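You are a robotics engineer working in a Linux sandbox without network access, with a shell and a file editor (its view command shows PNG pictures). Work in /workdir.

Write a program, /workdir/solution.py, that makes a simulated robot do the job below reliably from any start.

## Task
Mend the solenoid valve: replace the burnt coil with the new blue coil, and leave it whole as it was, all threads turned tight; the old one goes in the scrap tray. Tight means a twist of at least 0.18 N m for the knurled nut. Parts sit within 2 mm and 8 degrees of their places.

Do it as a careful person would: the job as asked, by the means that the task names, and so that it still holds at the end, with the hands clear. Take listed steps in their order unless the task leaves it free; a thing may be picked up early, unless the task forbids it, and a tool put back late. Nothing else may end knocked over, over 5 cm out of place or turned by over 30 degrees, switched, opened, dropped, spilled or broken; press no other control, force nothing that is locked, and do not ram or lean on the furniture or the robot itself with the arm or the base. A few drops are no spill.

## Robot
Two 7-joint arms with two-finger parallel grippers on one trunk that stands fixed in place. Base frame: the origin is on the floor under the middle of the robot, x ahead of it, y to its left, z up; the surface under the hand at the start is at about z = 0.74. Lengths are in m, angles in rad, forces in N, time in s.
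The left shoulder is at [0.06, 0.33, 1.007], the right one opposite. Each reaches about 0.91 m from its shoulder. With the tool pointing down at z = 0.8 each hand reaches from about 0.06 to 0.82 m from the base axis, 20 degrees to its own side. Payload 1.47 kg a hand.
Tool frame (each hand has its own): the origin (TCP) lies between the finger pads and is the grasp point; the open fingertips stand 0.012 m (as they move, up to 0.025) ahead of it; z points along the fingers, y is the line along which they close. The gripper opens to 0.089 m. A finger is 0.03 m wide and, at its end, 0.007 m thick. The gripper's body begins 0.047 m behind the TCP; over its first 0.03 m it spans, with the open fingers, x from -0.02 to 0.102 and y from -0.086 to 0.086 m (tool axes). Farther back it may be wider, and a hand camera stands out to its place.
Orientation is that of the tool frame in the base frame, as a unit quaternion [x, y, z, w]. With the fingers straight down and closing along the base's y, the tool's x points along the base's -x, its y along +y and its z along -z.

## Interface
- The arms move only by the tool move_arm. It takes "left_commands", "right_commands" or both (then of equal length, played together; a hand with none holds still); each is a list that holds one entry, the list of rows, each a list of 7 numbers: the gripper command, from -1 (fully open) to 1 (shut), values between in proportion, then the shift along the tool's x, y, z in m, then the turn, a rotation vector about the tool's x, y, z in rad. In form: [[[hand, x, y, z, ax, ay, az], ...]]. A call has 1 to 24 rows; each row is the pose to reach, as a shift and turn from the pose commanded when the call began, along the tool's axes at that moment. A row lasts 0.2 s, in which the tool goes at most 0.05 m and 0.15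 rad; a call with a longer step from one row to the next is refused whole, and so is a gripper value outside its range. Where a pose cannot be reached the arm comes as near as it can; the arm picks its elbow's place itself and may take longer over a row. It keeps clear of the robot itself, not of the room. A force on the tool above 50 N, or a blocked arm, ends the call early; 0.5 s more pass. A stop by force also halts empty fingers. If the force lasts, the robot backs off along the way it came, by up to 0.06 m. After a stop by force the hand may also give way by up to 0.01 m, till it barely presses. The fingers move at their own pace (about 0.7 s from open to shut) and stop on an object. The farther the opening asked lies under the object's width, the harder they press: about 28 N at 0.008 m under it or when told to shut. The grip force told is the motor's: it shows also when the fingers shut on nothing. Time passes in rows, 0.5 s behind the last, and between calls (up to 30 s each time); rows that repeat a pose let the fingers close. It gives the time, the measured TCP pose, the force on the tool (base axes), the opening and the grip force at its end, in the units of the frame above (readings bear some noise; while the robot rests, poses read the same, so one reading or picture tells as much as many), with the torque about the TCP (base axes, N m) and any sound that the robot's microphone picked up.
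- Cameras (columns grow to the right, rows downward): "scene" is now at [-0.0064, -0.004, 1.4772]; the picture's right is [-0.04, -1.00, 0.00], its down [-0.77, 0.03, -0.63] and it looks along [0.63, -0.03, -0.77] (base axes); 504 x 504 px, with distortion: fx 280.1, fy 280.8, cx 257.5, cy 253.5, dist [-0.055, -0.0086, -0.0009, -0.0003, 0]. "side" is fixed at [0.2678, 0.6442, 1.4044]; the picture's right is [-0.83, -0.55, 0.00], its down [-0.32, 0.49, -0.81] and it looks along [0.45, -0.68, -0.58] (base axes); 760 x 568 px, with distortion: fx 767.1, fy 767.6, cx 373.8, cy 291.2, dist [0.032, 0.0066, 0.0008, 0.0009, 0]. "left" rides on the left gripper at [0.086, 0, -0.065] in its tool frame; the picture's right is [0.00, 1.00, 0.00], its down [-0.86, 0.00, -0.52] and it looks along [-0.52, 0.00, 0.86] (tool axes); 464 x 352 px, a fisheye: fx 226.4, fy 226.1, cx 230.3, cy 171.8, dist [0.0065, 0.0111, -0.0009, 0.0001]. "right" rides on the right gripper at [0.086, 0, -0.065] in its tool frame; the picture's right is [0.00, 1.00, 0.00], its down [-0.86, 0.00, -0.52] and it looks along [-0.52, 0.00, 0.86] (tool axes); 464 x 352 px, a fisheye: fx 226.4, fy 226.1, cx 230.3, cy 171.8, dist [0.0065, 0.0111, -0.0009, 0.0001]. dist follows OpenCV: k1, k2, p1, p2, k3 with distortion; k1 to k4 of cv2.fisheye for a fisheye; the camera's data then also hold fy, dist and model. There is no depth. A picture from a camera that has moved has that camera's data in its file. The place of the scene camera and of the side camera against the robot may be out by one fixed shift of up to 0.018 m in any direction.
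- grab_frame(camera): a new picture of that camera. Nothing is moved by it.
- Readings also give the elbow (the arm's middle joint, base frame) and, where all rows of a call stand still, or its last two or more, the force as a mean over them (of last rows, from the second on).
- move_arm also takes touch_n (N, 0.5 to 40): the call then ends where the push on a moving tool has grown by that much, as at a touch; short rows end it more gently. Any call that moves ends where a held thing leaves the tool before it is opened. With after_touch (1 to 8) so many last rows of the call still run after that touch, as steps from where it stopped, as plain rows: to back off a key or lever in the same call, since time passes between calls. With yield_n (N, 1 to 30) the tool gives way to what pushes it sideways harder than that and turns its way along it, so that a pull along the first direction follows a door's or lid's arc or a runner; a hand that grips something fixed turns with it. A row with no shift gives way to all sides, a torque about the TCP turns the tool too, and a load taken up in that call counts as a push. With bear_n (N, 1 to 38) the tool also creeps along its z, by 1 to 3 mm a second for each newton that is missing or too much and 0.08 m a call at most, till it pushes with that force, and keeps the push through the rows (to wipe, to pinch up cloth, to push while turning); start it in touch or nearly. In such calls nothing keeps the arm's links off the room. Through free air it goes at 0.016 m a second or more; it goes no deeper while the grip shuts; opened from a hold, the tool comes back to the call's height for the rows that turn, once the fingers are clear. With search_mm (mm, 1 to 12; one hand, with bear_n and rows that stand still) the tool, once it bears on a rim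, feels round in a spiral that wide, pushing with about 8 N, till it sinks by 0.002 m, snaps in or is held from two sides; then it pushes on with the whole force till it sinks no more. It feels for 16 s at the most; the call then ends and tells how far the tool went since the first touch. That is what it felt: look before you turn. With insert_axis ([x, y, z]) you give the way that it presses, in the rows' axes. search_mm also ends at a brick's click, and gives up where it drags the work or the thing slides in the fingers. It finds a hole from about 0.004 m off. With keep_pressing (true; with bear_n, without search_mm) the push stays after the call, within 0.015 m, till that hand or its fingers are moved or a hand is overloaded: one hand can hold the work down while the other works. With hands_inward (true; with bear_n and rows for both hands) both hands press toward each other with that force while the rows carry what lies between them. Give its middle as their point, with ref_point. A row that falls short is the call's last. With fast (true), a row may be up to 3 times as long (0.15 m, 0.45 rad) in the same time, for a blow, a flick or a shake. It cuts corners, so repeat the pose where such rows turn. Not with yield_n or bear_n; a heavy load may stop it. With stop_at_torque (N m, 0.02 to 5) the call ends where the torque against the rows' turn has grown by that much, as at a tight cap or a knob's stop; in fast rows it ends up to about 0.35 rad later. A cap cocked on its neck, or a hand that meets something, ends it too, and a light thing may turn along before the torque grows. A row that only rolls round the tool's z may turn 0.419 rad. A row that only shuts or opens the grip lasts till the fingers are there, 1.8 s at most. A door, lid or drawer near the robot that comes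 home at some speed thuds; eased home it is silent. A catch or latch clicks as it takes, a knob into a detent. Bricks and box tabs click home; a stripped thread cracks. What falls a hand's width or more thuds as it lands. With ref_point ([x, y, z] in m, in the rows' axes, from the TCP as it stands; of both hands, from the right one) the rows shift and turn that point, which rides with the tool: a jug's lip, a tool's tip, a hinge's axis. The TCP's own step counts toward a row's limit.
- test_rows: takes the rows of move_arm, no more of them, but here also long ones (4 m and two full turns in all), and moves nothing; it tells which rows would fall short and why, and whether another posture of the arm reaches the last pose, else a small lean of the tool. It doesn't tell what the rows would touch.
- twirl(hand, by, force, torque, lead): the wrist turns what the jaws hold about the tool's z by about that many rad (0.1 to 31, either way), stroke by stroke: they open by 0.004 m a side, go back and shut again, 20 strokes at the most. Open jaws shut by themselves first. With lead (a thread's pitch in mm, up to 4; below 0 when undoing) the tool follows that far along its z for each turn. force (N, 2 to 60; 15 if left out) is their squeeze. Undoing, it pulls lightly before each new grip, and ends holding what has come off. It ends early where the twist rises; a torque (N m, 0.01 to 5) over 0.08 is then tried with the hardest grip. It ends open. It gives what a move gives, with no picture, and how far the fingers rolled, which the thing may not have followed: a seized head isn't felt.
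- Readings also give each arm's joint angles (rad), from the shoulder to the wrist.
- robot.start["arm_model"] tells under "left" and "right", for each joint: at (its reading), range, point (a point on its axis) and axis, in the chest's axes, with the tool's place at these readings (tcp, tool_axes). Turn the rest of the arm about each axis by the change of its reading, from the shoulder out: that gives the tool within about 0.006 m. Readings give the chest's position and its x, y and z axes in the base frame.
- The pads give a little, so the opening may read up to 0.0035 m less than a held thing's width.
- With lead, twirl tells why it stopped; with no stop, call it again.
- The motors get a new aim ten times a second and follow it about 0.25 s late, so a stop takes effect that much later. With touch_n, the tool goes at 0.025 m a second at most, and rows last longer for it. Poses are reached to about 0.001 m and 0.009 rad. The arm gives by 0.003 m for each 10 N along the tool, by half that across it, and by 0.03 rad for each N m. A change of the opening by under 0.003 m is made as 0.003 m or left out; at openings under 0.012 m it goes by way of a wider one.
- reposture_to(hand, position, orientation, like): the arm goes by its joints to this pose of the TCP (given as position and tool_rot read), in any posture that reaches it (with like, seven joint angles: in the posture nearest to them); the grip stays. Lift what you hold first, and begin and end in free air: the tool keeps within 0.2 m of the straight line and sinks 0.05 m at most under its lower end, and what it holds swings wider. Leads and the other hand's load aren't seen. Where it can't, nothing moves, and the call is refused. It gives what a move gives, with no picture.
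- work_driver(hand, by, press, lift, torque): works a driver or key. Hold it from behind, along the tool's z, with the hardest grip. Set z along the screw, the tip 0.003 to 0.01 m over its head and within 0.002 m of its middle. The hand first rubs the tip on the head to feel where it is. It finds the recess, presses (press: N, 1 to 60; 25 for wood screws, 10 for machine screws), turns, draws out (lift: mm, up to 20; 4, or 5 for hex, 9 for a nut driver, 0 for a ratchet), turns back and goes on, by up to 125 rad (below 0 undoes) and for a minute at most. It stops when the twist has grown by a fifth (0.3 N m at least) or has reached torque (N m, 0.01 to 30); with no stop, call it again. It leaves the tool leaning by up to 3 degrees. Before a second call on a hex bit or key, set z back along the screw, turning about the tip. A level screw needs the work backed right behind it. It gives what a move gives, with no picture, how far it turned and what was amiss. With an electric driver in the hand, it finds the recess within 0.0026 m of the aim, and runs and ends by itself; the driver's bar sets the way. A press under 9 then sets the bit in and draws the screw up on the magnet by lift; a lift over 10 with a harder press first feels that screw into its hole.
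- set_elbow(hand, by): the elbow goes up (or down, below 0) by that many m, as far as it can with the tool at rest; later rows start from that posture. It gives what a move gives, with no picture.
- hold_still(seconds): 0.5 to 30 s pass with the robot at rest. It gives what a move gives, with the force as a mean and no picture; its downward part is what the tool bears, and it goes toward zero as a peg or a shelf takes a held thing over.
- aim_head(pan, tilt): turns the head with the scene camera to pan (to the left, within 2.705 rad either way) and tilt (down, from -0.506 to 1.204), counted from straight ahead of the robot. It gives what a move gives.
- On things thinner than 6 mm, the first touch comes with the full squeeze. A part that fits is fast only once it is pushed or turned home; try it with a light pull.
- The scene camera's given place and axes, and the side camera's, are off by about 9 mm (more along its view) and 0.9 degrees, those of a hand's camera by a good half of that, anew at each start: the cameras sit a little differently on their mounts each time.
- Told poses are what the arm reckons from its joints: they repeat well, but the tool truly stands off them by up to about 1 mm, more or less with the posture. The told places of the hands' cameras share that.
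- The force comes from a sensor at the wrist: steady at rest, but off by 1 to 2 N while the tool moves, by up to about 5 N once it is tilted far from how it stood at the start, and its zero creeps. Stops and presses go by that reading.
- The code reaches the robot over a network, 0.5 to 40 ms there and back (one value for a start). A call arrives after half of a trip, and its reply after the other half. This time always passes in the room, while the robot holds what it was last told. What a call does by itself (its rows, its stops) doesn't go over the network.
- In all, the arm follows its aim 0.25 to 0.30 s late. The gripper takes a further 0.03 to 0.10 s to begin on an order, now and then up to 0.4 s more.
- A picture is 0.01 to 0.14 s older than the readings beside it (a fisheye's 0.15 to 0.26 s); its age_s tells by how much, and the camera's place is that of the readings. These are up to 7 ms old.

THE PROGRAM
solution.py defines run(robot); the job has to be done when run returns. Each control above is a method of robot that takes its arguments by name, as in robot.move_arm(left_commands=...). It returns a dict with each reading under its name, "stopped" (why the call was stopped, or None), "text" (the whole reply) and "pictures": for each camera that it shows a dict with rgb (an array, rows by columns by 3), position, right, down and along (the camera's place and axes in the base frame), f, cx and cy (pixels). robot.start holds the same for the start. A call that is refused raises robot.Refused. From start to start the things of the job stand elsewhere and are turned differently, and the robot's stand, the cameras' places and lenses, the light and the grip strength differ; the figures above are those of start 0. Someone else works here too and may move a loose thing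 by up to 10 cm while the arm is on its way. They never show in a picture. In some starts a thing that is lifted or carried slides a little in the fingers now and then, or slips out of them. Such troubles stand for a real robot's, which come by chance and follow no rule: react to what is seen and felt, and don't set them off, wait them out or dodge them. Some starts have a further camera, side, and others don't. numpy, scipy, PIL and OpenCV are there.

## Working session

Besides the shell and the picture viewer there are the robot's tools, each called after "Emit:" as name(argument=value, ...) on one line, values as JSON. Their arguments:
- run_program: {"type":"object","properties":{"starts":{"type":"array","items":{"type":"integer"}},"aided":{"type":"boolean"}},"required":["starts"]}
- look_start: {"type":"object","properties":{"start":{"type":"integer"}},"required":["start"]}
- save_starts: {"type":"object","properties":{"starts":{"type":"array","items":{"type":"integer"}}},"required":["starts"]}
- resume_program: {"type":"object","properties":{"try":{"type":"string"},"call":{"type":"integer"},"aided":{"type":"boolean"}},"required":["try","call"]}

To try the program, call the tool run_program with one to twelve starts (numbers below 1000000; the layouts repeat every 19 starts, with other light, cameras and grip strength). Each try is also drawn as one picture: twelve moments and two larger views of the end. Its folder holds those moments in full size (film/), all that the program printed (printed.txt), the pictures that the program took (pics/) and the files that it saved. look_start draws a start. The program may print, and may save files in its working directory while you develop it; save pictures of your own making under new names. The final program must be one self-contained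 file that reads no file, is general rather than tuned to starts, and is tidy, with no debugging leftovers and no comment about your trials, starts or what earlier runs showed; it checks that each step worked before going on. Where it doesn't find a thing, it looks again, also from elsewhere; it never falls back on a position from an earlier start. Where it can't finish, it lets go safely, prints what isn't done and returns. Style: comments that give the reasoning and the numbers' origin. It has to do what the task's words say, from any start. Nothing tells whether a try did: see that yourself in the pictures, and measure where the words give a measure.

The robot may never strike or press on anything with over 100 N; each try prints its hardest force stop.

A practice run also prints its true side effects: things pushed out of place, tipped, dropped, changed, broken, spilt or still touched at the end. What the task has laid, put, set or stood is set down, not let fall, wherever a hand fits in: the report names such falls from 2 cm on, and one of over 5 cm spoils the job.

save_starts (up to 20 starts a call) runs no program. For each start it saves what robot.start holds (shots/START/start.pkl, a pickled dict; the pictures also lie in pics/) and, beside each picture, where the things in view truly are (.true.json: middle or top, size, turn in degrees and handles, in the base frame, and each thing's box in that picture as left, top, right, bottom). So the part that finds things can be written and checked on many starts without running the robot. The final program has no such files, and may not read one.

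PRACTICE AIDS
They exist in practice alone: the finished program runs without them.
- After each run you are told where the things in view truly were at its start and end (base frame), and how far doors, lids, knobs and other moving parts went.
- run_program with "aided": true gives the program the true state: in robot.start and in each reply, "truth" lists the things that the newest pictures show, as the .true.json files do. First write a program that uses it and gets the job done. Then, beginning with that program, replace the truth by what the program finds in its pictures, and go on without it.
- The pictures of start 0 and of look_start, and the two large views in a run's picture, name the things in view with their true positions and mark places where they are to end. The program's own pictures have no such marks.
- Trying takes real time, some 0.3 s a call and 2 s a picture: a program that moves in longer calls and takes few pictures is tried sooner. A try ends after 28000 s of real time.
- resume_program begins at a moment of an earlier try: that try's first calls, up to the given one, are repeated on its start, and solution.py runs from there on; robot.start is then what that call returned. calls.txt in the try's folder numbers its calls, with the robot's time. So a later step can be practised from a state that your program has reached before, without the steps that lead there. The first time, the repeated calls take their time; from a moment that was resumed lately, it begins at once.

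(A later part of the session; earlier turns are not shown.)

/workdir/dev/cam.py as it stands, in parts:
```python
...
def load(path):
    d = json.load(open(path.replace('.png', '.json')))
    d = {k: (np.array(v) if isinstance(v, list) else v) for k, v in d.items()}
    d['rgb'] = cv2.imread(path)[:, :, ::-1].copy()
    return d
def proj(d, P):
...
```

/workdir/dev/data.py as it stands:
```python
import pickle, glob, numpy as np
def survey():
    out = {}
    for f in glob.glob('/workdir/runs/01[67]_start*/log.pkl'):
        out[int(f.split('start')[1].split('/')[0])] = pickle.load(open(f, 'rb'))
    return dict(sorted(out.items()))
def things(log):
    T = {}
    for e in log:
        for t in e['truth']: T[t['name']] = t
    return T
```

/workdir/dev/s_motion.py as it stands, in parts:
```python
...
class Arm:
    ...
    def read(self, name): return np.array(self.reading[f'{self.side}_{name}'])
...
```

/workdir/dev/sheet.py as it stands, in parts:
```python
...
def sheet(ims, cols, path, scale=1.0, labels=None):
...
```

View /tmp/s1.png

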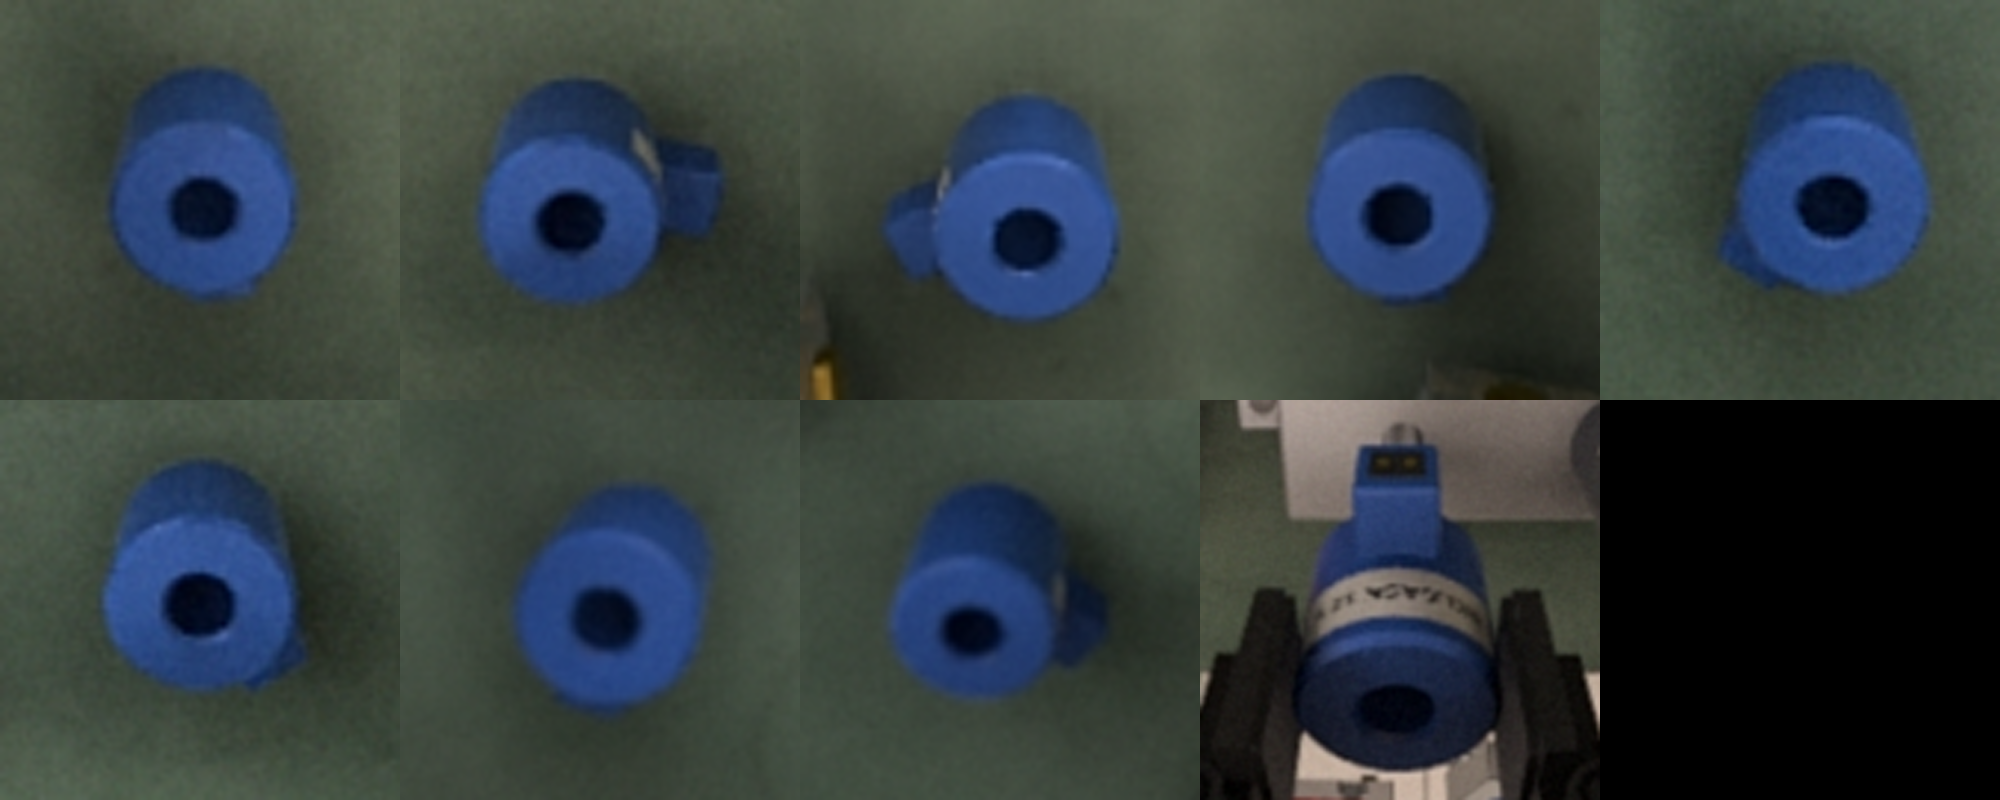

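```bash
cd /workdir; cat > dev/v0.py <<'E'
import numpy as np, cv2
from scipy.spatial.transform import Rotation
from scipy.ndimage import gaussian_filter1d
from scipy.optimize import least_squares
PI = np.pi
def spin(a):
    c, s = np.cos(a), np.sin(a)
    return np.array([[c, -s, 0], [s, c, 0], [0, 0, 1.0]])
def heading(a): return np.array([np.cos(a), np.sin(a), 0.0])

COLOURS = {
    'brass': ((0, 1, -1.4), (-0.12, 0.6), (-9, -0.6)),
    'red': ((1, -1.2, 0), (0.5, 9), (-0.5, 0.4)),
    'blue': ((-1, 0, 1), (-9, -0.15), (0.35, 9)),
    'green': ((-1.16, 1, 0), (-9, -0.42), (-9, -0.15)),
    'brown': ((1, 0, -1), (0.12, 0.5), (-0.7, -0.12)),
}
class Shot:
    def __init__(self, picture, gain, position, axes):
        self.lens, self.position, self.axes = picture, position, axes
        self.rgb = picture['rgb'].astype(np.float32) * np.float32(gain)
    def pixels(self, points):
        x, y, z = np.moveaxis((points - self.position) @ self.axes, -1, 0)
        k = self.lens['dist']
        if self.lens['model'] == 'fisheye':
            r = np.hypot(x, y) + 1e-12
            t = np.arctan2(r, z)
            s = t * np.polyval([*k[3::-1], 1], t * t) / r
            u, v = x * s, y * s
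        return np.stack([self.lens['f'] * u + self.lens['cx'], self.lens['fy'] * v + self.lens['cy']], -1)
    def sample(self, points):
        uv = self.pixels(points).astype(np.float32)
        return cv2.remap(self.rgb, uv.reshape(-1, uv.shape[-2], 2), None, cv2.INTER_LINEAR).reshape(*uv.shape[:-1], 3)
    def onto(self, points, z):
        ray = points - self.position
        return self.position + ray * ((z - self.position[2]) / ray[..., 2:])
def tint(rgb, colour): return rgb @ np.float32(COLOURS[colour][0])
def matches(rgb, colour):
    _, (r0, r1), (b0, b1) = COLOURS[colour]
    l = np.log(rgb + 1)
    r, b = l[..., 0] - l[..., 1], l[..., 2] - l[..., 1]
    return (r > r0) & (r < r1) & (b > b0) & (b < b1) & (rgb.max(-1) > 14)
def circle(radius, x=0, n=48):
    a = np.arange(n) * 2 * PI / n
    normal = np.c_[np.cos(a), np.sin(a), 0 * a]
    return np.c_[normal * abs(radius) + [x, 0, 0], normal * np.sign(radius)]
class Part:
    def __init__(self, colour, top, wall, *edges):
        self.colour, self.top, self.wall, self.edges = colour, top, wall, np.vstack(edges)
    def outline(self, shot, foot, yaw):
        points, normals = self.edges[:, :3] @ spin(yaw).T + foot + [0, 0, self.top], self.edges[:, 3:] @ spin(yaw).T
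        points[np.sum((shot.position - points) * normals, 1) > 0, 2] -= self.wall
        return points, normals
NUT = Part('brass', 0.016, 0, circle(0.0135), circle(-0.0042, n=32))
COIL = Part('blue', 0.042, 0, circle(0.019), circle(-0.007, n=32))

def search(shot, part, foot, span, yaws=(0,)):
    z, res = foot[2] + part.top, 0.001
    k = int(np.abs(part.edges[:, :2]).max() * 1.1 / res) + 8
    n = int(span / res) + k
    i, j = np.mgrid[-n:n + 1, -n:n + 1]
    rgb = shot.sample(np.dstack([foot[0] + i * res, foot[1] + j * res, np.full(i.shape, z)]))
    level, mask = tint(rgb, part.colour), matches(rgb, part.colour).astype(np.float32)
    best = (-1, foot, 0)
    for yaw in yaws:
        points, normals = part.outline(shot, foot, yaw)
        kernels = np.zeros((2, 2 * k + 1, 2 * k + 1), np.float32)
        for kernel, d in zip(kernels, (-0.0015, 0.0015)):
            at = np.clip(np.rint((shot.onto(points + d * normals, z) - foot)[:, :2] / res).astype(int) + k, 0, 2 * k)
            np.add.at(kernel, tuple(at.T), 1 / len(at))
        inside, outside, cover = (cv2.matchTemplate(a, b, cv2.TM_CCORR) for a, b in ((np.maximum(level, 0), kernels[0]), (np.maximum(level, 0), kernels[1]), (mask, kernels[0])))
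        score = cover * (inside - outside) / (inside + 3)
        a, b = np.unravel_index(score.argmax(), score.shape)
        if score[a, b] > best[0]:
            best = (score[a, b], foot + np.array([a - n + k, b - n + k, 0]) * res, yaw)
    return best

def refine(shot, part, foot, yaw=0.0, slack=1e-6, dbg=None):
    foot, swell, z0 = foot.copy(), 0.0, foot[2]
    steps = np.linspace(-0.003, 0.003, 61)
    for reach in (0.0015, 0.001, 0.0007, 0.0007):
        points, normals = part.outline(shot, foot, yaw)
        rgb = shot.sample(points[:, None] + normals[:, None] * (steps + swell)[:, None])
        level = tint(rgb, part.colour)
        drop = -gaussian_filter1d(level, 3, axis=1, order=1)
        at = (drop * np.exp(-0.5 * (steps / (2 * reach)) ** 2)).argmax(1)
        rows = np.arange(len(at))
        inner, outer = np.clip(at - 12, 0, 60), np.clip(at + 12, 0, 60)
        face = np.median(level[:, 15])
        good = matches(rgb[rows, inner], part.colour) * np.clip((level[rows, inner] - level[rows, outer]) / max(face, 3) * 2, 0, 1)
        view = (points - shot.position) / (shot.position[2] - points[:, 2:])
        A = np.c_[normals[:, :2], np.sum(normals * view, 1), np.cross(points - foot, normals)[:, 2], np.ones(len(at))]
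        prior = np.diag([0.01, 0.01, 0.0005 / slack, 0.0003, 1.0])
        x = np.zeros(5)
        for _ in range(6):
            miss = steps[at] - A @ x
            w = good / (1 + (miss / (reach / 2)) ** 2) ** 2
            x = np.linalg.solve(A.T @ (A * w[:, None]) + prior ** 2, A.T @ (w * steps[at]) - prior ** 2 @ [0, 0, foot[2] - z0, 0, swell])
        foot, yaw, swell = foot + x[:3], yaw + x[3], swell + x[4]
    if dbg is not None: dbg.update(miss=miss, w=w, swell=swell, off=steps[at] + swell - x[4], pts=points + normals * (steps[at] + swell - x[4])[:, None])
    return w.mean(), foot, yaw
E
cat > /tmp/a.py <<'E'
import sys,time; sys.path.insert(0,'/workdir/dev')
from data import *; from v0 import *
np.set_printoptions(precision=2, suppress=True, linewidth=200)
S=survey()
def axes(p): return np.c_[p['right'],p['down'],p['along']]
M={}
for s in S:
  for side in ('left','right'):
    L=[e for e in S[s] if e['side']==side]
    if not L: continue
    v=np.array(things(S[s])['clamp bridge']['centre']); v[2]=.832
    tab=np.median(L[0]['pic']['rgb'][20:150,120:340].reshape(-1,3),0); gain=np.exp([-.15,0,-.11])/tab*100
    pos=lambda e:np.array(e['reading'][side+'_position'])
    t0=axes(L[0]['pic']).T@(L[0]['pic']['position']-pos(L[0]))
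    def shot(e,m): 
        C=axes(e['pic']); return Shot(e['pic'],gain,pos(e)+C@(t0+m[:3]),C@Rotation.from_rotvec(m[3:6]).as_matrix())
    cal=[e for e in L if e['tag']=='cal']
    m=np.r_[np.zeros(6),v[0],v[1]-.036,v[0],v[1]+.036]
    for span in (0.02,0.003):
        obs=[];Q=[];off=[]
        for e in cal:
            sh=shot(e,m)
            for k in (0,1):
                sc,f,_=search(sh,NUT,np.r_[m[6+2*k:8+2*k],.832],span); d={}
                q,f,_=refine(sh,NUT,f,dbg=d); Q.append((sc,q)); off.append([np.average(d['off'][a],weights=d['w'][a]+1e-6) for a in (slice(0,48),slice(48,80))])
                obs.append((e,k,(f+[0,0,.016]-sh.position)@sh.axes))
        def res(m):
            r=[]
            for e,k,ray in obs:
                C=axes(e['pic']); p=pos(e)+C@(t0+m[:3]); d=C@Rotation.from_rotvec(m[3:6]).as_matrix()@ray
                r+=list(((p+d*(.848-p[2])/d[2])[:2]-m[6+2*k:8+2*k])/0.0003)
            return np.r_[r,m[:3]/0.006,m[3:6]/0.01,(np.linalg.norm(m[6:8]-m[8:10])-.072)/.0002]
        m=least_squares(res,m,loss='soft_l1',x_scale=0.001).x
    r=res(m)[:-7]*.3; Q=np.array(Q)
    M[s,side]=(gain,t0,m)
    print(s,side[0],'t',m[:3]*1000,'rot',np.degrees(m[3:6]),'err',(m[6:]-[v[0],v[1]-.036,v[0],v[1]+.036])*1000,'rms %.2f max %.2f'%(r.std(),abs(r).max()),'Q',Q.min(0),'off',np.mean(off,0)*1000)
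pickle.dump(M,open('/workdir/dev/mounts.pkl','wb'))
E
time python3 /tmp/a.py
```

```text
0 l t [  1.39  -0.82 -11.88] rot [ 0.31  0.1  -0.02] err [-0.03  0.3   0.38  0.27] rms 0.18 max 0.57 Q [0.61 0.41] off [0.62 0.62]
0 r t [2.92 0.99 3.01] rot [0.32 0.11 0.16] err [-0.2   0.16  0.24  0.19] rms 0.36 max 0.82 Q [0.49 0.34] off [0.38 0.43]
1 l t [-1.17  0.8  -0.37] rot [-0.32  0.3   0.18] err [ 0.26 -0.45  0.1  -0.55] rms 0.32 max 0.80 Q [0.59 0.45] off [0.65 0.69]
2 l t [ 1.59  6.33 -8.76] rot [-0.8   0.2   0.07] err [0.41 0.12 0.27 0.02] rms 0.20 max 0.46 Q [0.58 0.39] off [0.72 0.72]
2 r t [-0.15  2.42 -0.32] rot [-0.04  0.12 -0.48] err [ 0.01  1.04 -0.34  0.98] rms 0.34 max 0.72 Q [0.53 0.43] off [0.61 0.61]
3 l t [ 0.15  0.62 -2.95] rot [-0.39  0.21  0.12] err [-0.94 -0.09 -1.15 -0.13] rms 0.16 max 0.38 Q [0.61 0.43] off [0.52 0.51]
3 r t [ 2.16  2.28 -5.47] rot [-0.14 -0.12 -0.11] err [0.38 0.38 0.1  0.24] rms 0.29 max 0.78 Q [0.56 0.39] off [0.64 0.63]
4 l t [ 3.09  0.22 -0.16] rot [-0.89  0.05 -0.03] err [-0.33  0.25  0.1   0.06] rms 0.34 max 0.80 Q [0.54 0.37] off [0.73 0.77]
5 l t [ 1.1  -7.13 -0.71] rot [-0.33  0.91  0.29] err [0.16 0.67 0.07 0.64] rms 0.26 max 0.62 Q [0.36 0.33] off [0.27 0.29]
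6 l t [-1.76 -0.05 -9.27] rot [-0.58 -0.14 -0.07] err [-0.21  0.06 -0.08 -0.1 ] rms 0.27 max 0.79 Q [0.59 0.43] off [0.62 0.65]
7 l t [ 0.19  0.38 -4.15] rot [-0.08 -0.04 -0.05] err [-0.   -0.35 -0.02 -0.48] rms 0.20 max 0.45 Q [0.59 0.42] off [0.39 0.38]
7 r t [  1.24   1.5  -10.15] rot [ 0.32 -0.38  0.09] err [ 0.43 -0.07  0.54 -0.07] rms 0.37 max 0.89 Q [0.57 0.38] off [0.43 0.4 ]
8 l t [-1.19  0.84 -3.15] rot [0.03 0.49 0.27] err [0.55 0.52 0.2  0.47] rms 0.23 max 0.70 Q [0.6 0.4] off [0.59 0.56]
8 r t [6.67 4.56 5.99] rot [ 0.03  0.54 -0.2 ] err [ 0.37  0.18 -0.1   0.13] rms 0.12 max 0.21 Q [0.6  0.44] off [0.55 0.5 ]
9 l t [ 2.55 -5.23  1.39] rot [-0.82  0.03 -0.04] err [-0.59  0.52 -0.07  0.46] rms 0.26 max 0.57 Q [0.62 0.34] off [0.45 0.45]
10 l t [ 3.06  2.   -6.83] rot [-0.58  0.29  0.1 ] err [-0.3  -0.04 -0.32 -0.09] rms 0.21 max 0.41 Q [0.65 0.49] off [0.54 0.51]
10 r t [-3.1   2.76  2.96] rot [-0.04  0.13  0.06] err [0.1  0.02 0.09 0.02] rms 0.34 max 1.29 Q [0.6  0.43] off [0.48 0.46]
11 l t [-2.25  0.99  1.12] rot [-0.29 -0.17 -0.04] err [-0.51 -0.06  0.19 -0.07] rms 0.22 max 0.59 Q [0.62 0.4 ] off [0.34 0.32]
12 l t [-0.22 -2.46 -6.57] rot [-0.54 -0.31 -0.19] err [-0.9  -0.06 -0.67 -0.15] rms 0.17 max 0.44 Q [0.57 0.45] off [0.5  0.51]
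12 r t [-0.7  -3.73  1.6 ] rot [ 0.    0.18 -0.29] err [ 0.53  0.02 -0.11 -0.  ] rms 0.40 max 1.07 Q [0.56 0.37] off [0.45 0.46]
13 l t [0.3  3.5  0.63] rot [-0.41  0.3   0.14] err [0.25 0.94 0.13 0.86] rms 0.23 max 0.61 Q [0.6  0.42] off [0.56 0.54]
14 l t [-0.64 -3.03 -8.32] rot [-1.19  0.2   0.16] err [-0.38 -0.11  0.17 -0.27] rms 0.30 max 0.81 Q [0.53 0.39] off [0.76 0.78]
14 r t [-0.73 -2.11  0.24] rot [-0.51  0.14 -0.01] err [0.01 0.26 0.31 0.22] rms 0.27 max 0.77 Q [0.55 0.32] off [0.47 0.48]
15 l t [ 3.43 -0.63 -9.11] rot [-0.33  0.58  0.21] err [-0.1  -0.23 -0.11 -0.37] rms 0.20 max 0.56 Q [0.61 0.45] off [0.57 0.54]
15 r t [  2.59  -0.86 -13.44] rot [-0.2   0.03 -0.37] err [-0.07  0.04 -0.16 -0.01] rms 0.36 max 0.94 Q [0.56 0.4 ] off [0.34 0.34]
16 l t [ 2.32  3.93 -6.85] rot [-0.63  0.13  0.03] err [-0.48 -0.2  -0.25 -0.19] rms 0.18 max 0.54 Q [0.65 0.44] off [0.34 0.29]
17 l t [ 0.65 -3.91 -3.19] rot [-0.95 -0.19 -0.11] err [ 0.08  0.11  0.24 -0.33] rms 0.27 max 0.83 Q [0.52 0.44] off [0.77 0.79]
17 r t [-4.87  5.75 -2.94] rot [ 0.31 -0.13 -0.11] err [ 0.4   0.88 -0.35  0.9 ] rms 0.37 max 0.94 Q [0.62 0.43] off [0.53 0.5 ]
18 l t [-0.2  -0.98 -1.37] rot [-0.46  0.18  0.09] err [-0.84  0.13  0.06 -0.03] rms 0.23 max 0.62 Q [0.59 0.47] off [0.57 0.56]
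18 r t [-8.08  2.85  0.79] rot [ 0.17  1.84 -1.56] err [ 1.32 -0.42 -1.02 -0.49] rms 0.28 max 0.66 Q [0.62 0.46] off [0.44 0.4 ]
real	0m5.725s
user	0m5.638s
sys	0m0.198s
```

```bash
cd /workdir; cat > dev/caltest.py <<'E'
import sys,time; sys.path.insert(0,'/workdir/dev')
from data import *; import v0; from v0 import *
np.set_printoptions(precision=2, suppress=True, linewidth=200)
S=survey()
def axes(p): return np.c_[p['right'],p['down'],p['along']]
def test(part,tag,show=False,sides=('left',)):
  M={};out=[];RR=[];OFF=[]
  for s in S:
   for side in sides:
    L=[e for e in S[s] if e['side']==side]
    if not L: continue
    v=np.array(things(S[s])['clamp bridge']['centre']); v[2]=.832
    tab=np.median(L[0]['pic']['rgb'][20:150,120:340].reshape(-1,3),0); gain=np.exp([-.15,0,-.11])/tab*100
    pos=lambda e:np.array(e['reading'][side+'_position'])
    t0=axes(L[0]['pic']).T@(L[0]['pic']['position']-pos(L[0]))
    def shot(e,m): 
        C=axes(e['pic']); return Shot(e['pic'],gain,pos(e)+C@(t0+m[:3]),C@Rotation.from_rotvec(m[3:6]).as_matrix())
    cal=[e for e in L if e['tag']=='cal']
    m=np.r_[np.zeros(6),v[0],v[1]-.036,v[0],v[1]+.036]
    for span in (0.02,0.003):
        obs=[];Q=[];off=[]
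        for e in cal:
            sh=shot(e,m)
            for k in (0,1):
                sc,f,_=search(sh,NUT,np.r_[m[6+2*k:8+2*k],.832],span); d={}
                q,f,_=refine(sh,part,f,dbg=d); Q.append((sc,q)); off.append(d['off'])
                obs.append((e,k,(f+[0,0,.016]-sh.position)@sh.axes))
        def res(m):
            r=[]
            for e,k,ray in obs:
                C=axes(e['pic']); p=pos(e)+C@(t0+m[:3]); d=C@Rotation.from_rotvec(m[3:6]).as_matrix()@ray
                r+=list(((p+d*(.848-p[2])/d[2])[:2]-m[6+2*k:8+2*k])/0.0003)
            return np.r_[r,m[:3]/0.006,m[3:6]/0.01,(np.linalg.norm(m[6:8]-m[8:10])-.072)/.0002]
        m=least_squares(res,m,loss='soft_l1',x_scale=0.001).x
    r=res(m)[:-7].reshape(-1,2,2)*.3; Q=np.array(Q); RR.append(r); OFF.append(np.array(off))
    M[s,side]=(gain,t0,m)
    out.append(np.r_[m[:3]*1000,np.degrees(m[3:6]),(m[6:]-[v[0],v[1]-.036,v[0],v[1]+.036])*1000,r.mean(1).std(),(r[:,0]-r[:,1]).std(),Q.min(0)])
  out=np.array(out); print(tag,'\n mean',out.mean(0),'\n std ',out.std(0))
  OFF=np.array(OFF)*1000; print(' off',np.median(OFF[...,:48],(1,2)),np.median(OFF[...,48:],(1,2)))
  if show: print(np.mean(RR,0).reshape(6,4),'\n',np.std(RR,0).reshape(6,4))
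  return M
if __name__=='__main__':
  test(NUT,'base',True)
  t0=v0.tint
  v0.tint=lambda rgb,c:t0((rgb/100)**2.2*45,c)
  test(NUT,'linear',True)
  test(Part('brass',0.016,0,circle(0.014),circle(-0.004,n=32)),'14/4')
  test(Part('brass',0.016,0,circle(0.0135),circle(-0.004,n=96)),'hole heavy')
E
python3 dev/caltest.py
```

```text
base 
 mean [ 0.65 -0.24 -4.24 -0.49  0.16  0.06 -0.21  0.11 -0.04  0.    0.15  0.35  0.58  0.42] 
 std  [1.66 3.11 4.   0.35 0.28 0.13 0.43 0.35 0.35 0.37 0.04 0.09 0.06 0.04]
 off [0.73 0.72 0.79 0.57 0.78 0.31 0.68 0.42 0.67 0.55 0.57 0.38 0.57 0.62 0.81 0.63 0.38 0.82 0.61] [0.57 0.72 0.78 0.47 0.78 0.32 0.68 0.42 0.56 0.5  0.47 0.32 0.56 0.5  0.89 0.5  0.25 0.86 0.58]
[[-0.14  0.21  0.01 -0.24]
 [-0.07  0.06  0.11 -0.04]
 [-0.07 -0.1   0.04  0.14]
 [ 0.02  0.07 -0.09  0.01]
 [ 0.08 -0.11 -0.04 -0.09]
 [ 0.2   0.1  -0.05 -0.09]] 
 [[0.24 0.21 0.34 0.33]
 [0.24 0.13 0.16 0.18]
 [0.16 0.29 0.12 0.25]
 [0.14 0.17 0.2  0.16]
 [0.24 0.23 0.14 0.18]
 [0.19 0.15 0.23 0.24]]
linear 
 mean [ 0.57  0.51 -4.03 -0.08  0.21  0.08 -0.11 -0.07  0.02 -0.08  0.17  0.26  0.59  0.4 ] 
 std  [1.78 3.18 4.19 0.32 0.25 0.14 0.41 0.35 0.36 0.35 0.04 0.06 0.08 0.05]
 off [-0.23 -0.1  -0.02 -0.12 -0.23  0.09 -0.16 -0.   -0.13 -0.03 -0.07 -0.16 -0.15 -0.15  0.01 -0.06 -0.31 -0.09 -0.08] [-0.52 -0.41 -0.36 -0.46 -0.48 -0.39 -0.46 -0.46 -0.4  -0.43 -0.47 -0.56 -0.47 -0.53 -0.33 -0.4  -0.67 -0.36 -0.45]
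[[ 0.07  0.01 -0.03 -0.04]
 [-0.1   0.05 -0.08  0.02]
 [ 0.2   0.09  0.09 -0.33]
 [-0.23  0.07 -0.24  0.03]
 [ 0.04 -0.13  0.25  0.28]
 [ 0.02 -0.02 -0.01 -0.02]] 
 [[0.17 0.13 0.16 0.11]
 [0.15 0.18 0.2  0.19]
 [0.19 0.22 0.16 0.24]
 [0.21 0.1  0.17 0.13]
 [0.19 0.16 0.15 0.21]
 [0.14 0.12 0.11 0.11]]
14/4 
 mean [ 0.51  0.47 -4.01 -0.09  0.22  0.09 -0.12 -0.05  0.01 -0.07  0.14  0.21  0.59  0.44] 
 std  [1.75 3.17 4.17 0.32 0.25 0.14 0.41 0.36 0.35 0.35 0.04 0.06 0.08 0.07]
 off [-0.69 -0.49 -0.47 -0.57 -0.66 -0.37 -0.64 -0.45 -0.54 -0.42 -0.45 -0.58 -0.58 -0.64 -0.49 -0.5  -0.77 -0.52 -0.52] [-0.78 -0.67 -0.6  -0.74 -0.71 -0.57 -0.71 -0.68 -0.67 -0.62 -0.72 -0.74 -0.7  -0.75 -0.57 -0.67 -0.89 -0.63 -0.69]
hole heavy 
 mean [ 0.59  0.16 -4.01 -0.16  0.2   0.07 -0.21 -0.06 -0.05 -0.08  0.14  0.2   0.59  0.49] 
 std  [1.72 3.14 4.11 0.31 0.27 0.14 0.41 0.37 0.35 0.36 0.04 0.04 0.08 0.07]
 off [-0.41 -0.24 -0.23 -0.31 -0.35 -0.05 -0.36 -0.17 -0.26 -0.18 -0.31 -0.27 -0.29 -0.4  -0.25 -0.22 -0.46 -0.26 -0.31] [-0.75 -0.69 -0.64 -0.71 -0.68 -0.61 -0.66 -0.68 -0.66 -0.66 -0.72 -0.77 -0.7  -0.72 -0.63 -0.67 -0.86 -0.65 -0.7 ]
```

```bash
cd /workdir; python3 - <<'E'
import re
s=open('dev/v0.py').read()
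s=s.replace("(0, 1, -1.4)","(0, 1, -1)").replace("(1, -1.2, 0)","(1, -1, 0)").replace("((-1, 0, 1)","((-0.5, -0.5, 1)").replace("(-1.16, 1, 0)","(-1, 1, 0)")
s=s.replace("return rgb @ np.float32(COLOURS[colour][0])","return (rgb / 100) ** 2.2 @ np.float32(COLOURS[colour][0])")
s=s.replace("(inside + 3)","(inside + 0.01)").replace("max(face, 3)","max(face, 0.01)")
s=s.replace("circle(0.0135), circle(-0.0042, n=32))","circle(0.0135), circle(-0.0046))")
open('dev/v0.py','w').write(s)
E
cat > /tmp/a.py <<'E'
import sys; sys.path.insert(0,'/workdir/dev')
from caltest import *; from sheet import *
M=test(NUT,'n'); M.update(test(NUT,'r',sides=('right',)))
pickle.dump(M,open('/workdir/dev/mounts.pkl','wb'))
ims=[]
for s in S:
    T=things(S[s]); c=np.array(T['blue coil']['centre']); y=np.radians(T['blue coil']['yaw']-90); c[:2]-=.0065*np.array([np.cos(y),np.sin(y)]); c[2]=.74
    for e in S[s]:
        if e['tag']!='blue coil': continue
        gain,t0,m=M[s,e['side']]; C=axes(e['pic'])
        sh=Shot(e['pic'],gain,np.array(e['reading'][e['side']+'_position'])+C@(t0+m[:3]),C@Rotation.from_rotvec(m[3:6]).as_matrix())
        sc,f,_=search(sh,COIL,c,.03); d={}; q,f,_=refine(sh,COIL,f,dbg=d)
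        view=np.degrees((np.arctan2(*(sh.position-c)[1::-1])-y+PI)%(2*PI)-PI)
        if s%3==0: print(s,e['side'][0],'%.2f %.2f'%(sc,q),(f-c)[:2]*1000,np.median(d['off'][:48])*1000//.01/100,np.median(d['off'][48:])*1000//.01/100,round(view))
        if 20<abs(view)<100 and len(ims)<10:
            uv=sh.pixels(f+[0,0,.021]+.006*heading(y)).astype(int); o=uv-40
            im=cv2.resize(e['pic']['rgb'][max(0,o[1]):o[1]+80,o[0]:o[0]+80],None,fx=5,fy=5,interpolation=cv2.INTER_CUBIC); im=cv2.convertScaleAbs(im,alpha=1.6)
            def draw(P,col): cv2.polylines(im,[np.int32((sh.pixels(P@spin(y).T+f)-o+.5)*5)],True,col,1)
            for z,col in ((0,(255,255,0)),(.014,(255,0,0))): draw(np.array([[.018,-.008,z],[.0325,-.008,z],[.0325,.008,z],[.018,.008,z]]),col)
            draw(circle(.019)[:,:3]+[0,0,.042],(0,255,0)); draw(circle(.019)[:,:3],(0,255,255))
            ims.append(im)
sheet(ims,5,'/tmp/s1.png')
E
python3 /tmp/a.py
```

```text
n 
 mean [ 0.54  0.34 -3.98 -0.12  0.21  0.09 -0.15 -0.07 -0.02 -0.09  0.14  0.17  0.59  0.46] 
 std  [1.72 3.15 4.16 0.32 0.26 0.14 0.42 0.37 0.34 0.36 0.04 0.04 0.08 0.07]
 off [-0.25 -0.06 -0.01 -0.16 -0.21  0.12 -0.22 -0.02 -0.14  0.04 -0.12 -0.12 -0.12 -0.17 -0.1  -0.05 -0.35 -0.11 -0.14] [-0.21 -0.11 -0.09 -0.17 -0.17  0.02 -0.16 -0.15 -0.14 -0.06 -0.19 -0.2  -0.14 -0.16 -0.06 -0.15 -0.35 -0.07 -0.15]
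r 
 mean [-0.53  1.88 -1.29  0.3   0.35 -0.23  0.36  0.16 -0.07  0.16  0.24  0.22  0.6   0.48] 
 std  [3.98 2.74 5.65 0.22 0.61 0.56 0.44 0.41 0.42 0.44 0.06 0.04 0.08 0.03]
 off [ 0.16  0.07 -0.18  0.13 -0.12  0.1   0.23  0.13  0.14  0.03 -0.01] [-0.08 -0.07 -0.16 -0.07 -0.12 -0.1   0.03 -0.1  -0.04 -0.16 -0.11]
0 l 0.80 0.66 [0.34 0.34] -0.56 -0.36 -27
0 l 0.77 0.66 [0.69 0.38] -0.66 -0.51 -94
3 l 0.78 0.54 [-1.61 -0.65] -0.72 -0.42 171
3 l 0.83 0.52 [-2.3  -0.38] -0.84 -0.44 98
3 r 0.86 0.59 [-0.52  0.69] -1.08 -0.68 21
3 r 0.80 0.65 [-0.86  0.29] -0.75 -0.5 88
6 l 0.80 0.71 [-0.48 -0.11] -0.62 -0.42 -67
6 l 0.71 0.64 [-1.35 -0.39] -0.53 -0.33 -130
9 l 0.80 0.51 [ 0.19 -0.64] -0.94 -0.64 80
9 l 0.83 0.64 [ 0.03 -0.06] -0.71 -0.51 13
12 l 0.76 0.61 [-0.87 -0.73] -0.63 -0.43 79
12 l 0.81 0.66 [-0.95 -0.95] -0.67 -0.47 13
15 l 0.74 0.66 [-0.47 -0.73] -0.57 -0.62 95
15 l 0.79 0.67 [-1.22 -0.37] -0.75 -0.55 29
15 r 0.84 0.60 [-0.47  0.82] -0.99 -0.79 -63
15 r 0.81 0.58 [-1.63  0.16] -0.7 -0.4 2
18 l 0.79 0.68 [ 0.13 -0.25] -0.66 -0.36 20
18 l 0.79 0.67 [-0.86 -0.53] -0.67 -0.47 -42
18 r 0.82 0.62 [-0.11  2.37] -0.82 -0.72 -94
18 r 0.77 0.62 [-2.12  2.59] -0.61 -0.41 -51
```

View /tmp/s1.png

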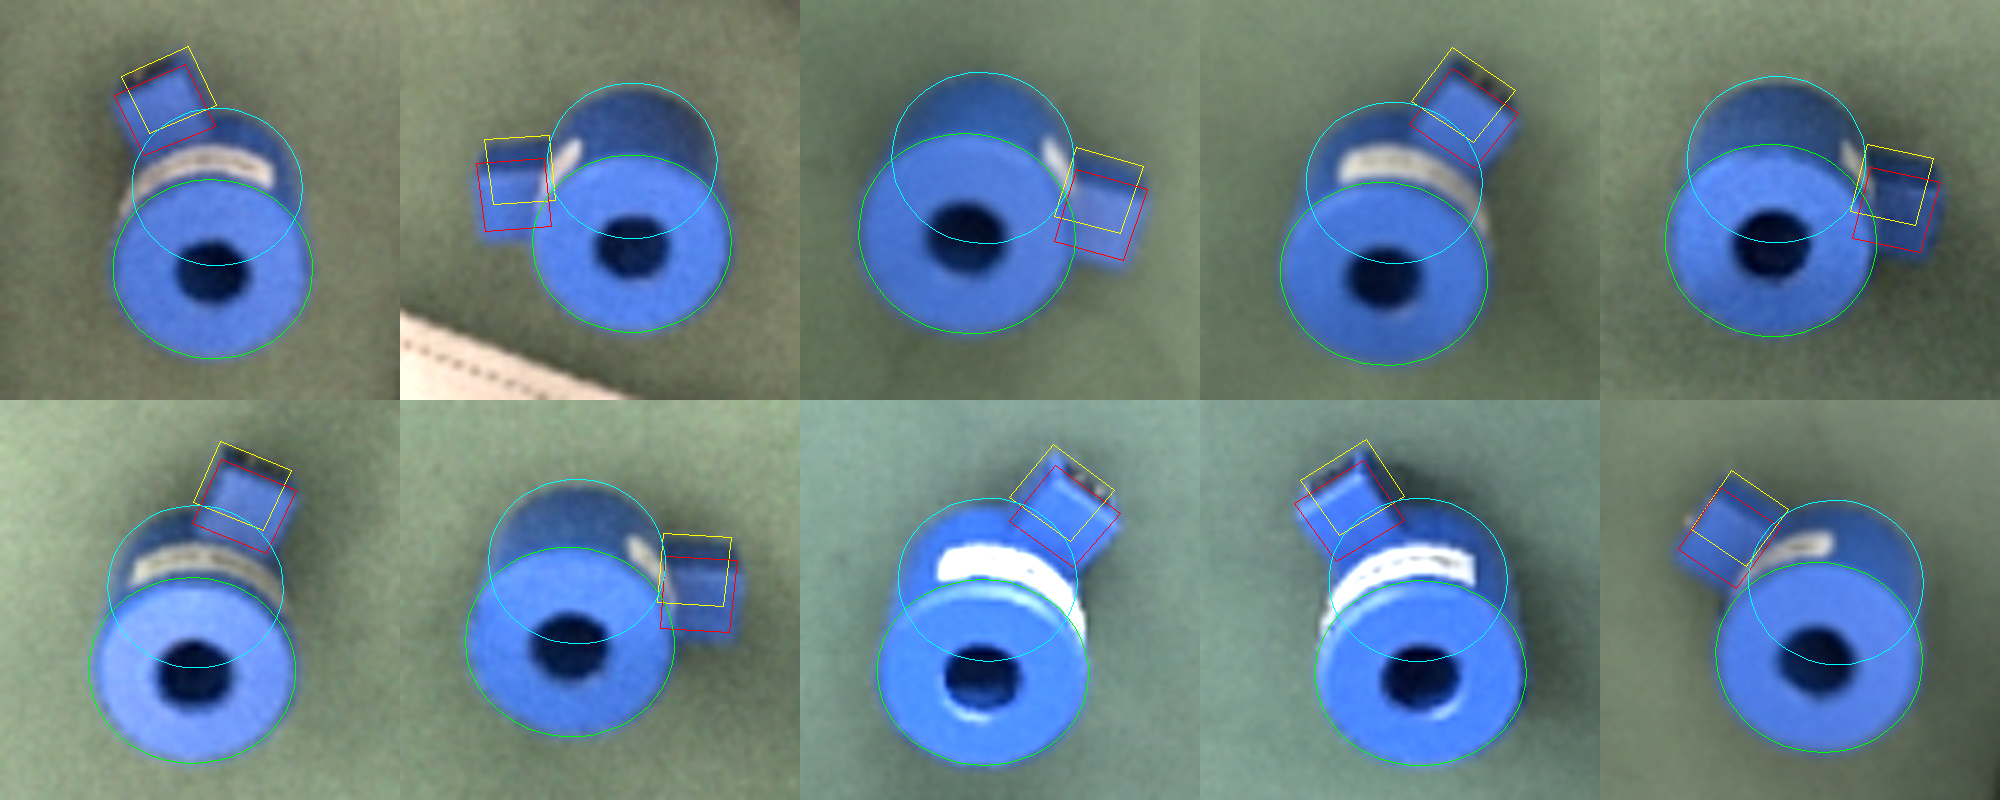

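```bash
cd /workdir; ls runs/013_start0; f=$(ls runs/013_start0/*.py 2>/dev/null | head -1); [ -n "$f" ] && sed -n '/^def run/,$p;/^def screw/,/^def run/p' $f | head -80; head -c 2500 runs/013_start0/printed.txt
```

```text
calls.txt
film
film.png
pics
printed.txt
solution.py
def run(robot):
    st = dict(robot.start)
    go, gs = 1 - 2 * 0.034 / 0.089, 1 - 2 * 0.02 / 0.089
    L = Arm(robot, 'left', st, g=gs)
    A = np.array
    h = np.pi / 2
    xy = (0.627, 0.079)
    z = L.p[2] - 0.0006
    lead = 0.00125 * 2 * HALF / (2 * np.pi)
    r = L.go([*xy, z], down(h - HALF), stop_at_torque=0.1); show(r)
    truth(look(L), 'nut')
    for k in range(32):
        L.grip(0.034)
        L.go([*xy, z], down(h + HALF), rstep=0.4)
        L.grip(0.02)
        z -= lead
        r = L.go([*xy, z], down(h - HALF), rstep=0.14 if k < 22 else 0.06, stop_at_torque=0.1)
        print(k, r['left_position'][2], r['left_ft_force'], r['left_ft_torque'][2], end=' ; ')
        if k in (0, 1, 2, 12): truth(look(L), 'nut')
        if r['stopped']:
            show(r); truth(look(L), 'nut')
            for j in range(14):
                r = L.go(L.cp, Rot.from_euler('z', -0.02).as_matrix() @ L.cR, hold=2); print(r['left_ft_torque'][2], '%.1f' % np.degrees(np.arctan2(-L.R[0, 1], L.R[1, 1])), end=' ; ')
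                if abs(r['left_ft_torque'][2]) > 0.33: break
            truth(look(L), 'nut')
            break
    L.grip(0.034); L.go(L.cp + [0, 0, 0.03])
 t: 480.3 | p: [0.6269, 0.0789, 0.8669] | force: [0.9, -1.3, -1.2] | torque: [-0.14, 0.04, 0.03] | w: 0.0277 | gf: 25.9 | yaw 49.8
    T knurled nut [0.627, 0.277, 0.76] -122.0 0; knurled nut [0.627, 0.079, 0.847] -86.0 0
0 0.8657 [0.0, 1.0, -0.6] 0.01 ;     T knurled nut [0.627, 0.277, 0.76] -122.0 0; knurled nut [0.627, 0.079, 0.847] -166.0 0
1 0.8663 [0.6, 1.2, -0.7] 0.0 ;     T knurled nut [0.627, 0.277, 0.76] -122.0 0; knurled nut [0.627, 0.079, 0.847] 114.0 0
2 0.8654 [0.8, 0.8, -0.5] 0.0 ;     T knurled nut [0.627, 0.277, 0.76] -122.0 0; knurled nut [0.627, 0.079, 0.846] 34.0 0
3 0.8654 [0.1, 1.2, -0.4] 0.0 ; 4 0.865 [0.5, 0.8, -0.5] 0.01 ; 5 0.8648 [-0.1, 0.3, -0.2] -0.01 ; 6 0.8641 [0.2, 1.1, -0.6] 0.0 ; 7 0.8641 [-0.1, 1.5, -0.4] -0.01 ; 8 0.8637 [-0.1, 0.8, -0.5] 0.0 ; 9 0.8635 [-0.8, 0.5, -0.3] 0.04 ; 10 0.8638 [0.2, -1.8, 1.6] 0.03 ; 11 0.8625 [0.7, -3.2, -0.4] 0.03 ; 12 0.8629 [-0.3, 1.1, 1.9] 0.0 ;     T knurled nut [0.627, 0.277, 0.76] -122.0 0; knurled nut [0.627, 0.079, 0.844] -46.0 0
13 0.8622 [0.4, 0.5, -0.3] 0.0 ; 14 0.8617 [0.4, 0.6, -0.2] 0.01 ; 15 0.862 [0.2, 1.0, -0.2] 0.01 ; 16 0.8613 [-0.5, 0.9, -0.3] 0.01 ; 17 0.8608 [0.4, 0.7, -0.4] 0.0 ; 18 0.8603 [0.5, 0.8, -0.4] -0.01 ; 19 0.8601 [1.5, -2.2, -0.4] 0.03 ; 20 0.8601 [-0.1, 0.6, -0.6] -0.02 ; 21 0.8595 [0.5, 0.1, -0.2] -0.01 ; 22 0.8596 [0.6, 0.2, -0.1] 0.03 ; 23 0.8591 [0.1, 0.8, -0.1] 0.02 ; 24 0.8587 [0.1, 0.7, -0.5] 0.02 ; 25 0.8587 [1.4, -2.6, -0.3] 0.02 ; 26 0.8585 [0.2, 1.2, -0.6] -0.08 ;  t: 663.4 | p: [0.6272, 0.0792, 0.8585] | force: [0.2, 1.2, -0.6] | torque: [-0.22, 0.05, -0.08] | w: 0.0277 | gf: 22.3 | stopped in row 9 (left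 hand): the torque grew by the amount asked; the commanded pose is now the measured one | yaw 102.5
    T knurled nut [0.627, 0.277, 0.76] -122.0 0; knurled nut [0.627, 0.079, 0.84] -34.0 0
0.1 101.6 ; 0.13 100.4 ; 0.13 99.3 ; 0.15 98.0 ; 0.2 96.9 ; 0.17 95.9 ; 0.23 94.8 ; 0.21 93.7 ; 0.27 92.6 ; 0.26 91.5 ; 0.25 90.3 ; 0.26 89.4 ; 0.32 88.1 ; 0.32 87.0 ;     T knurled nut [0.627, 0.277, 0.76] -122.0 0; knurled nut [0.627, 0.079, 0.84] -45.0 0
```

```bash
cd /workdir; cat > /tmp/a.py <<'E'
import sys; sys.path.insert(0,'/workdir/dev')
from data import *; from sheet import *; from cam import *
S=survey()
ims=[]
for s in (0,11,16):
    st=pickle.load(open(f'/workdir/shots/{s}/start.pkl','rb'))
    L=things(S[s])['valve leaflet']; c=np.array(L['centre']); y=np.radians(L['yaw']+90)
    ex=np.array([np.cos(y),np.sin(y),0]); ey=np.array([-np.sin(y),np.cos(y),0]); c[2]=0
    for pic in (S[s][0]['pic'],st['pictures'].get('side')):
        if pic is None: continue
        im=pic['rgb'].copy()
        for dx,z,col in ((-.097,.74,(255,0,0)),(0,1.005,(0,255,0)),(.04,1.005,(0,0,255)),(.097,1.005,(255,0,255))):
            P=c+dx*ex+np.outer(np.linspace(-.21,.21,9),ey)+[0,0,z]
            cv2.polylines(im,[np.int32(proj(pic,P))],False,col,1)
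        ims.append(im[:300])
sheet(ims,2,'/tmp/s1.png')
E
python3 /tmp/a.py
```

```text
(no output)
```

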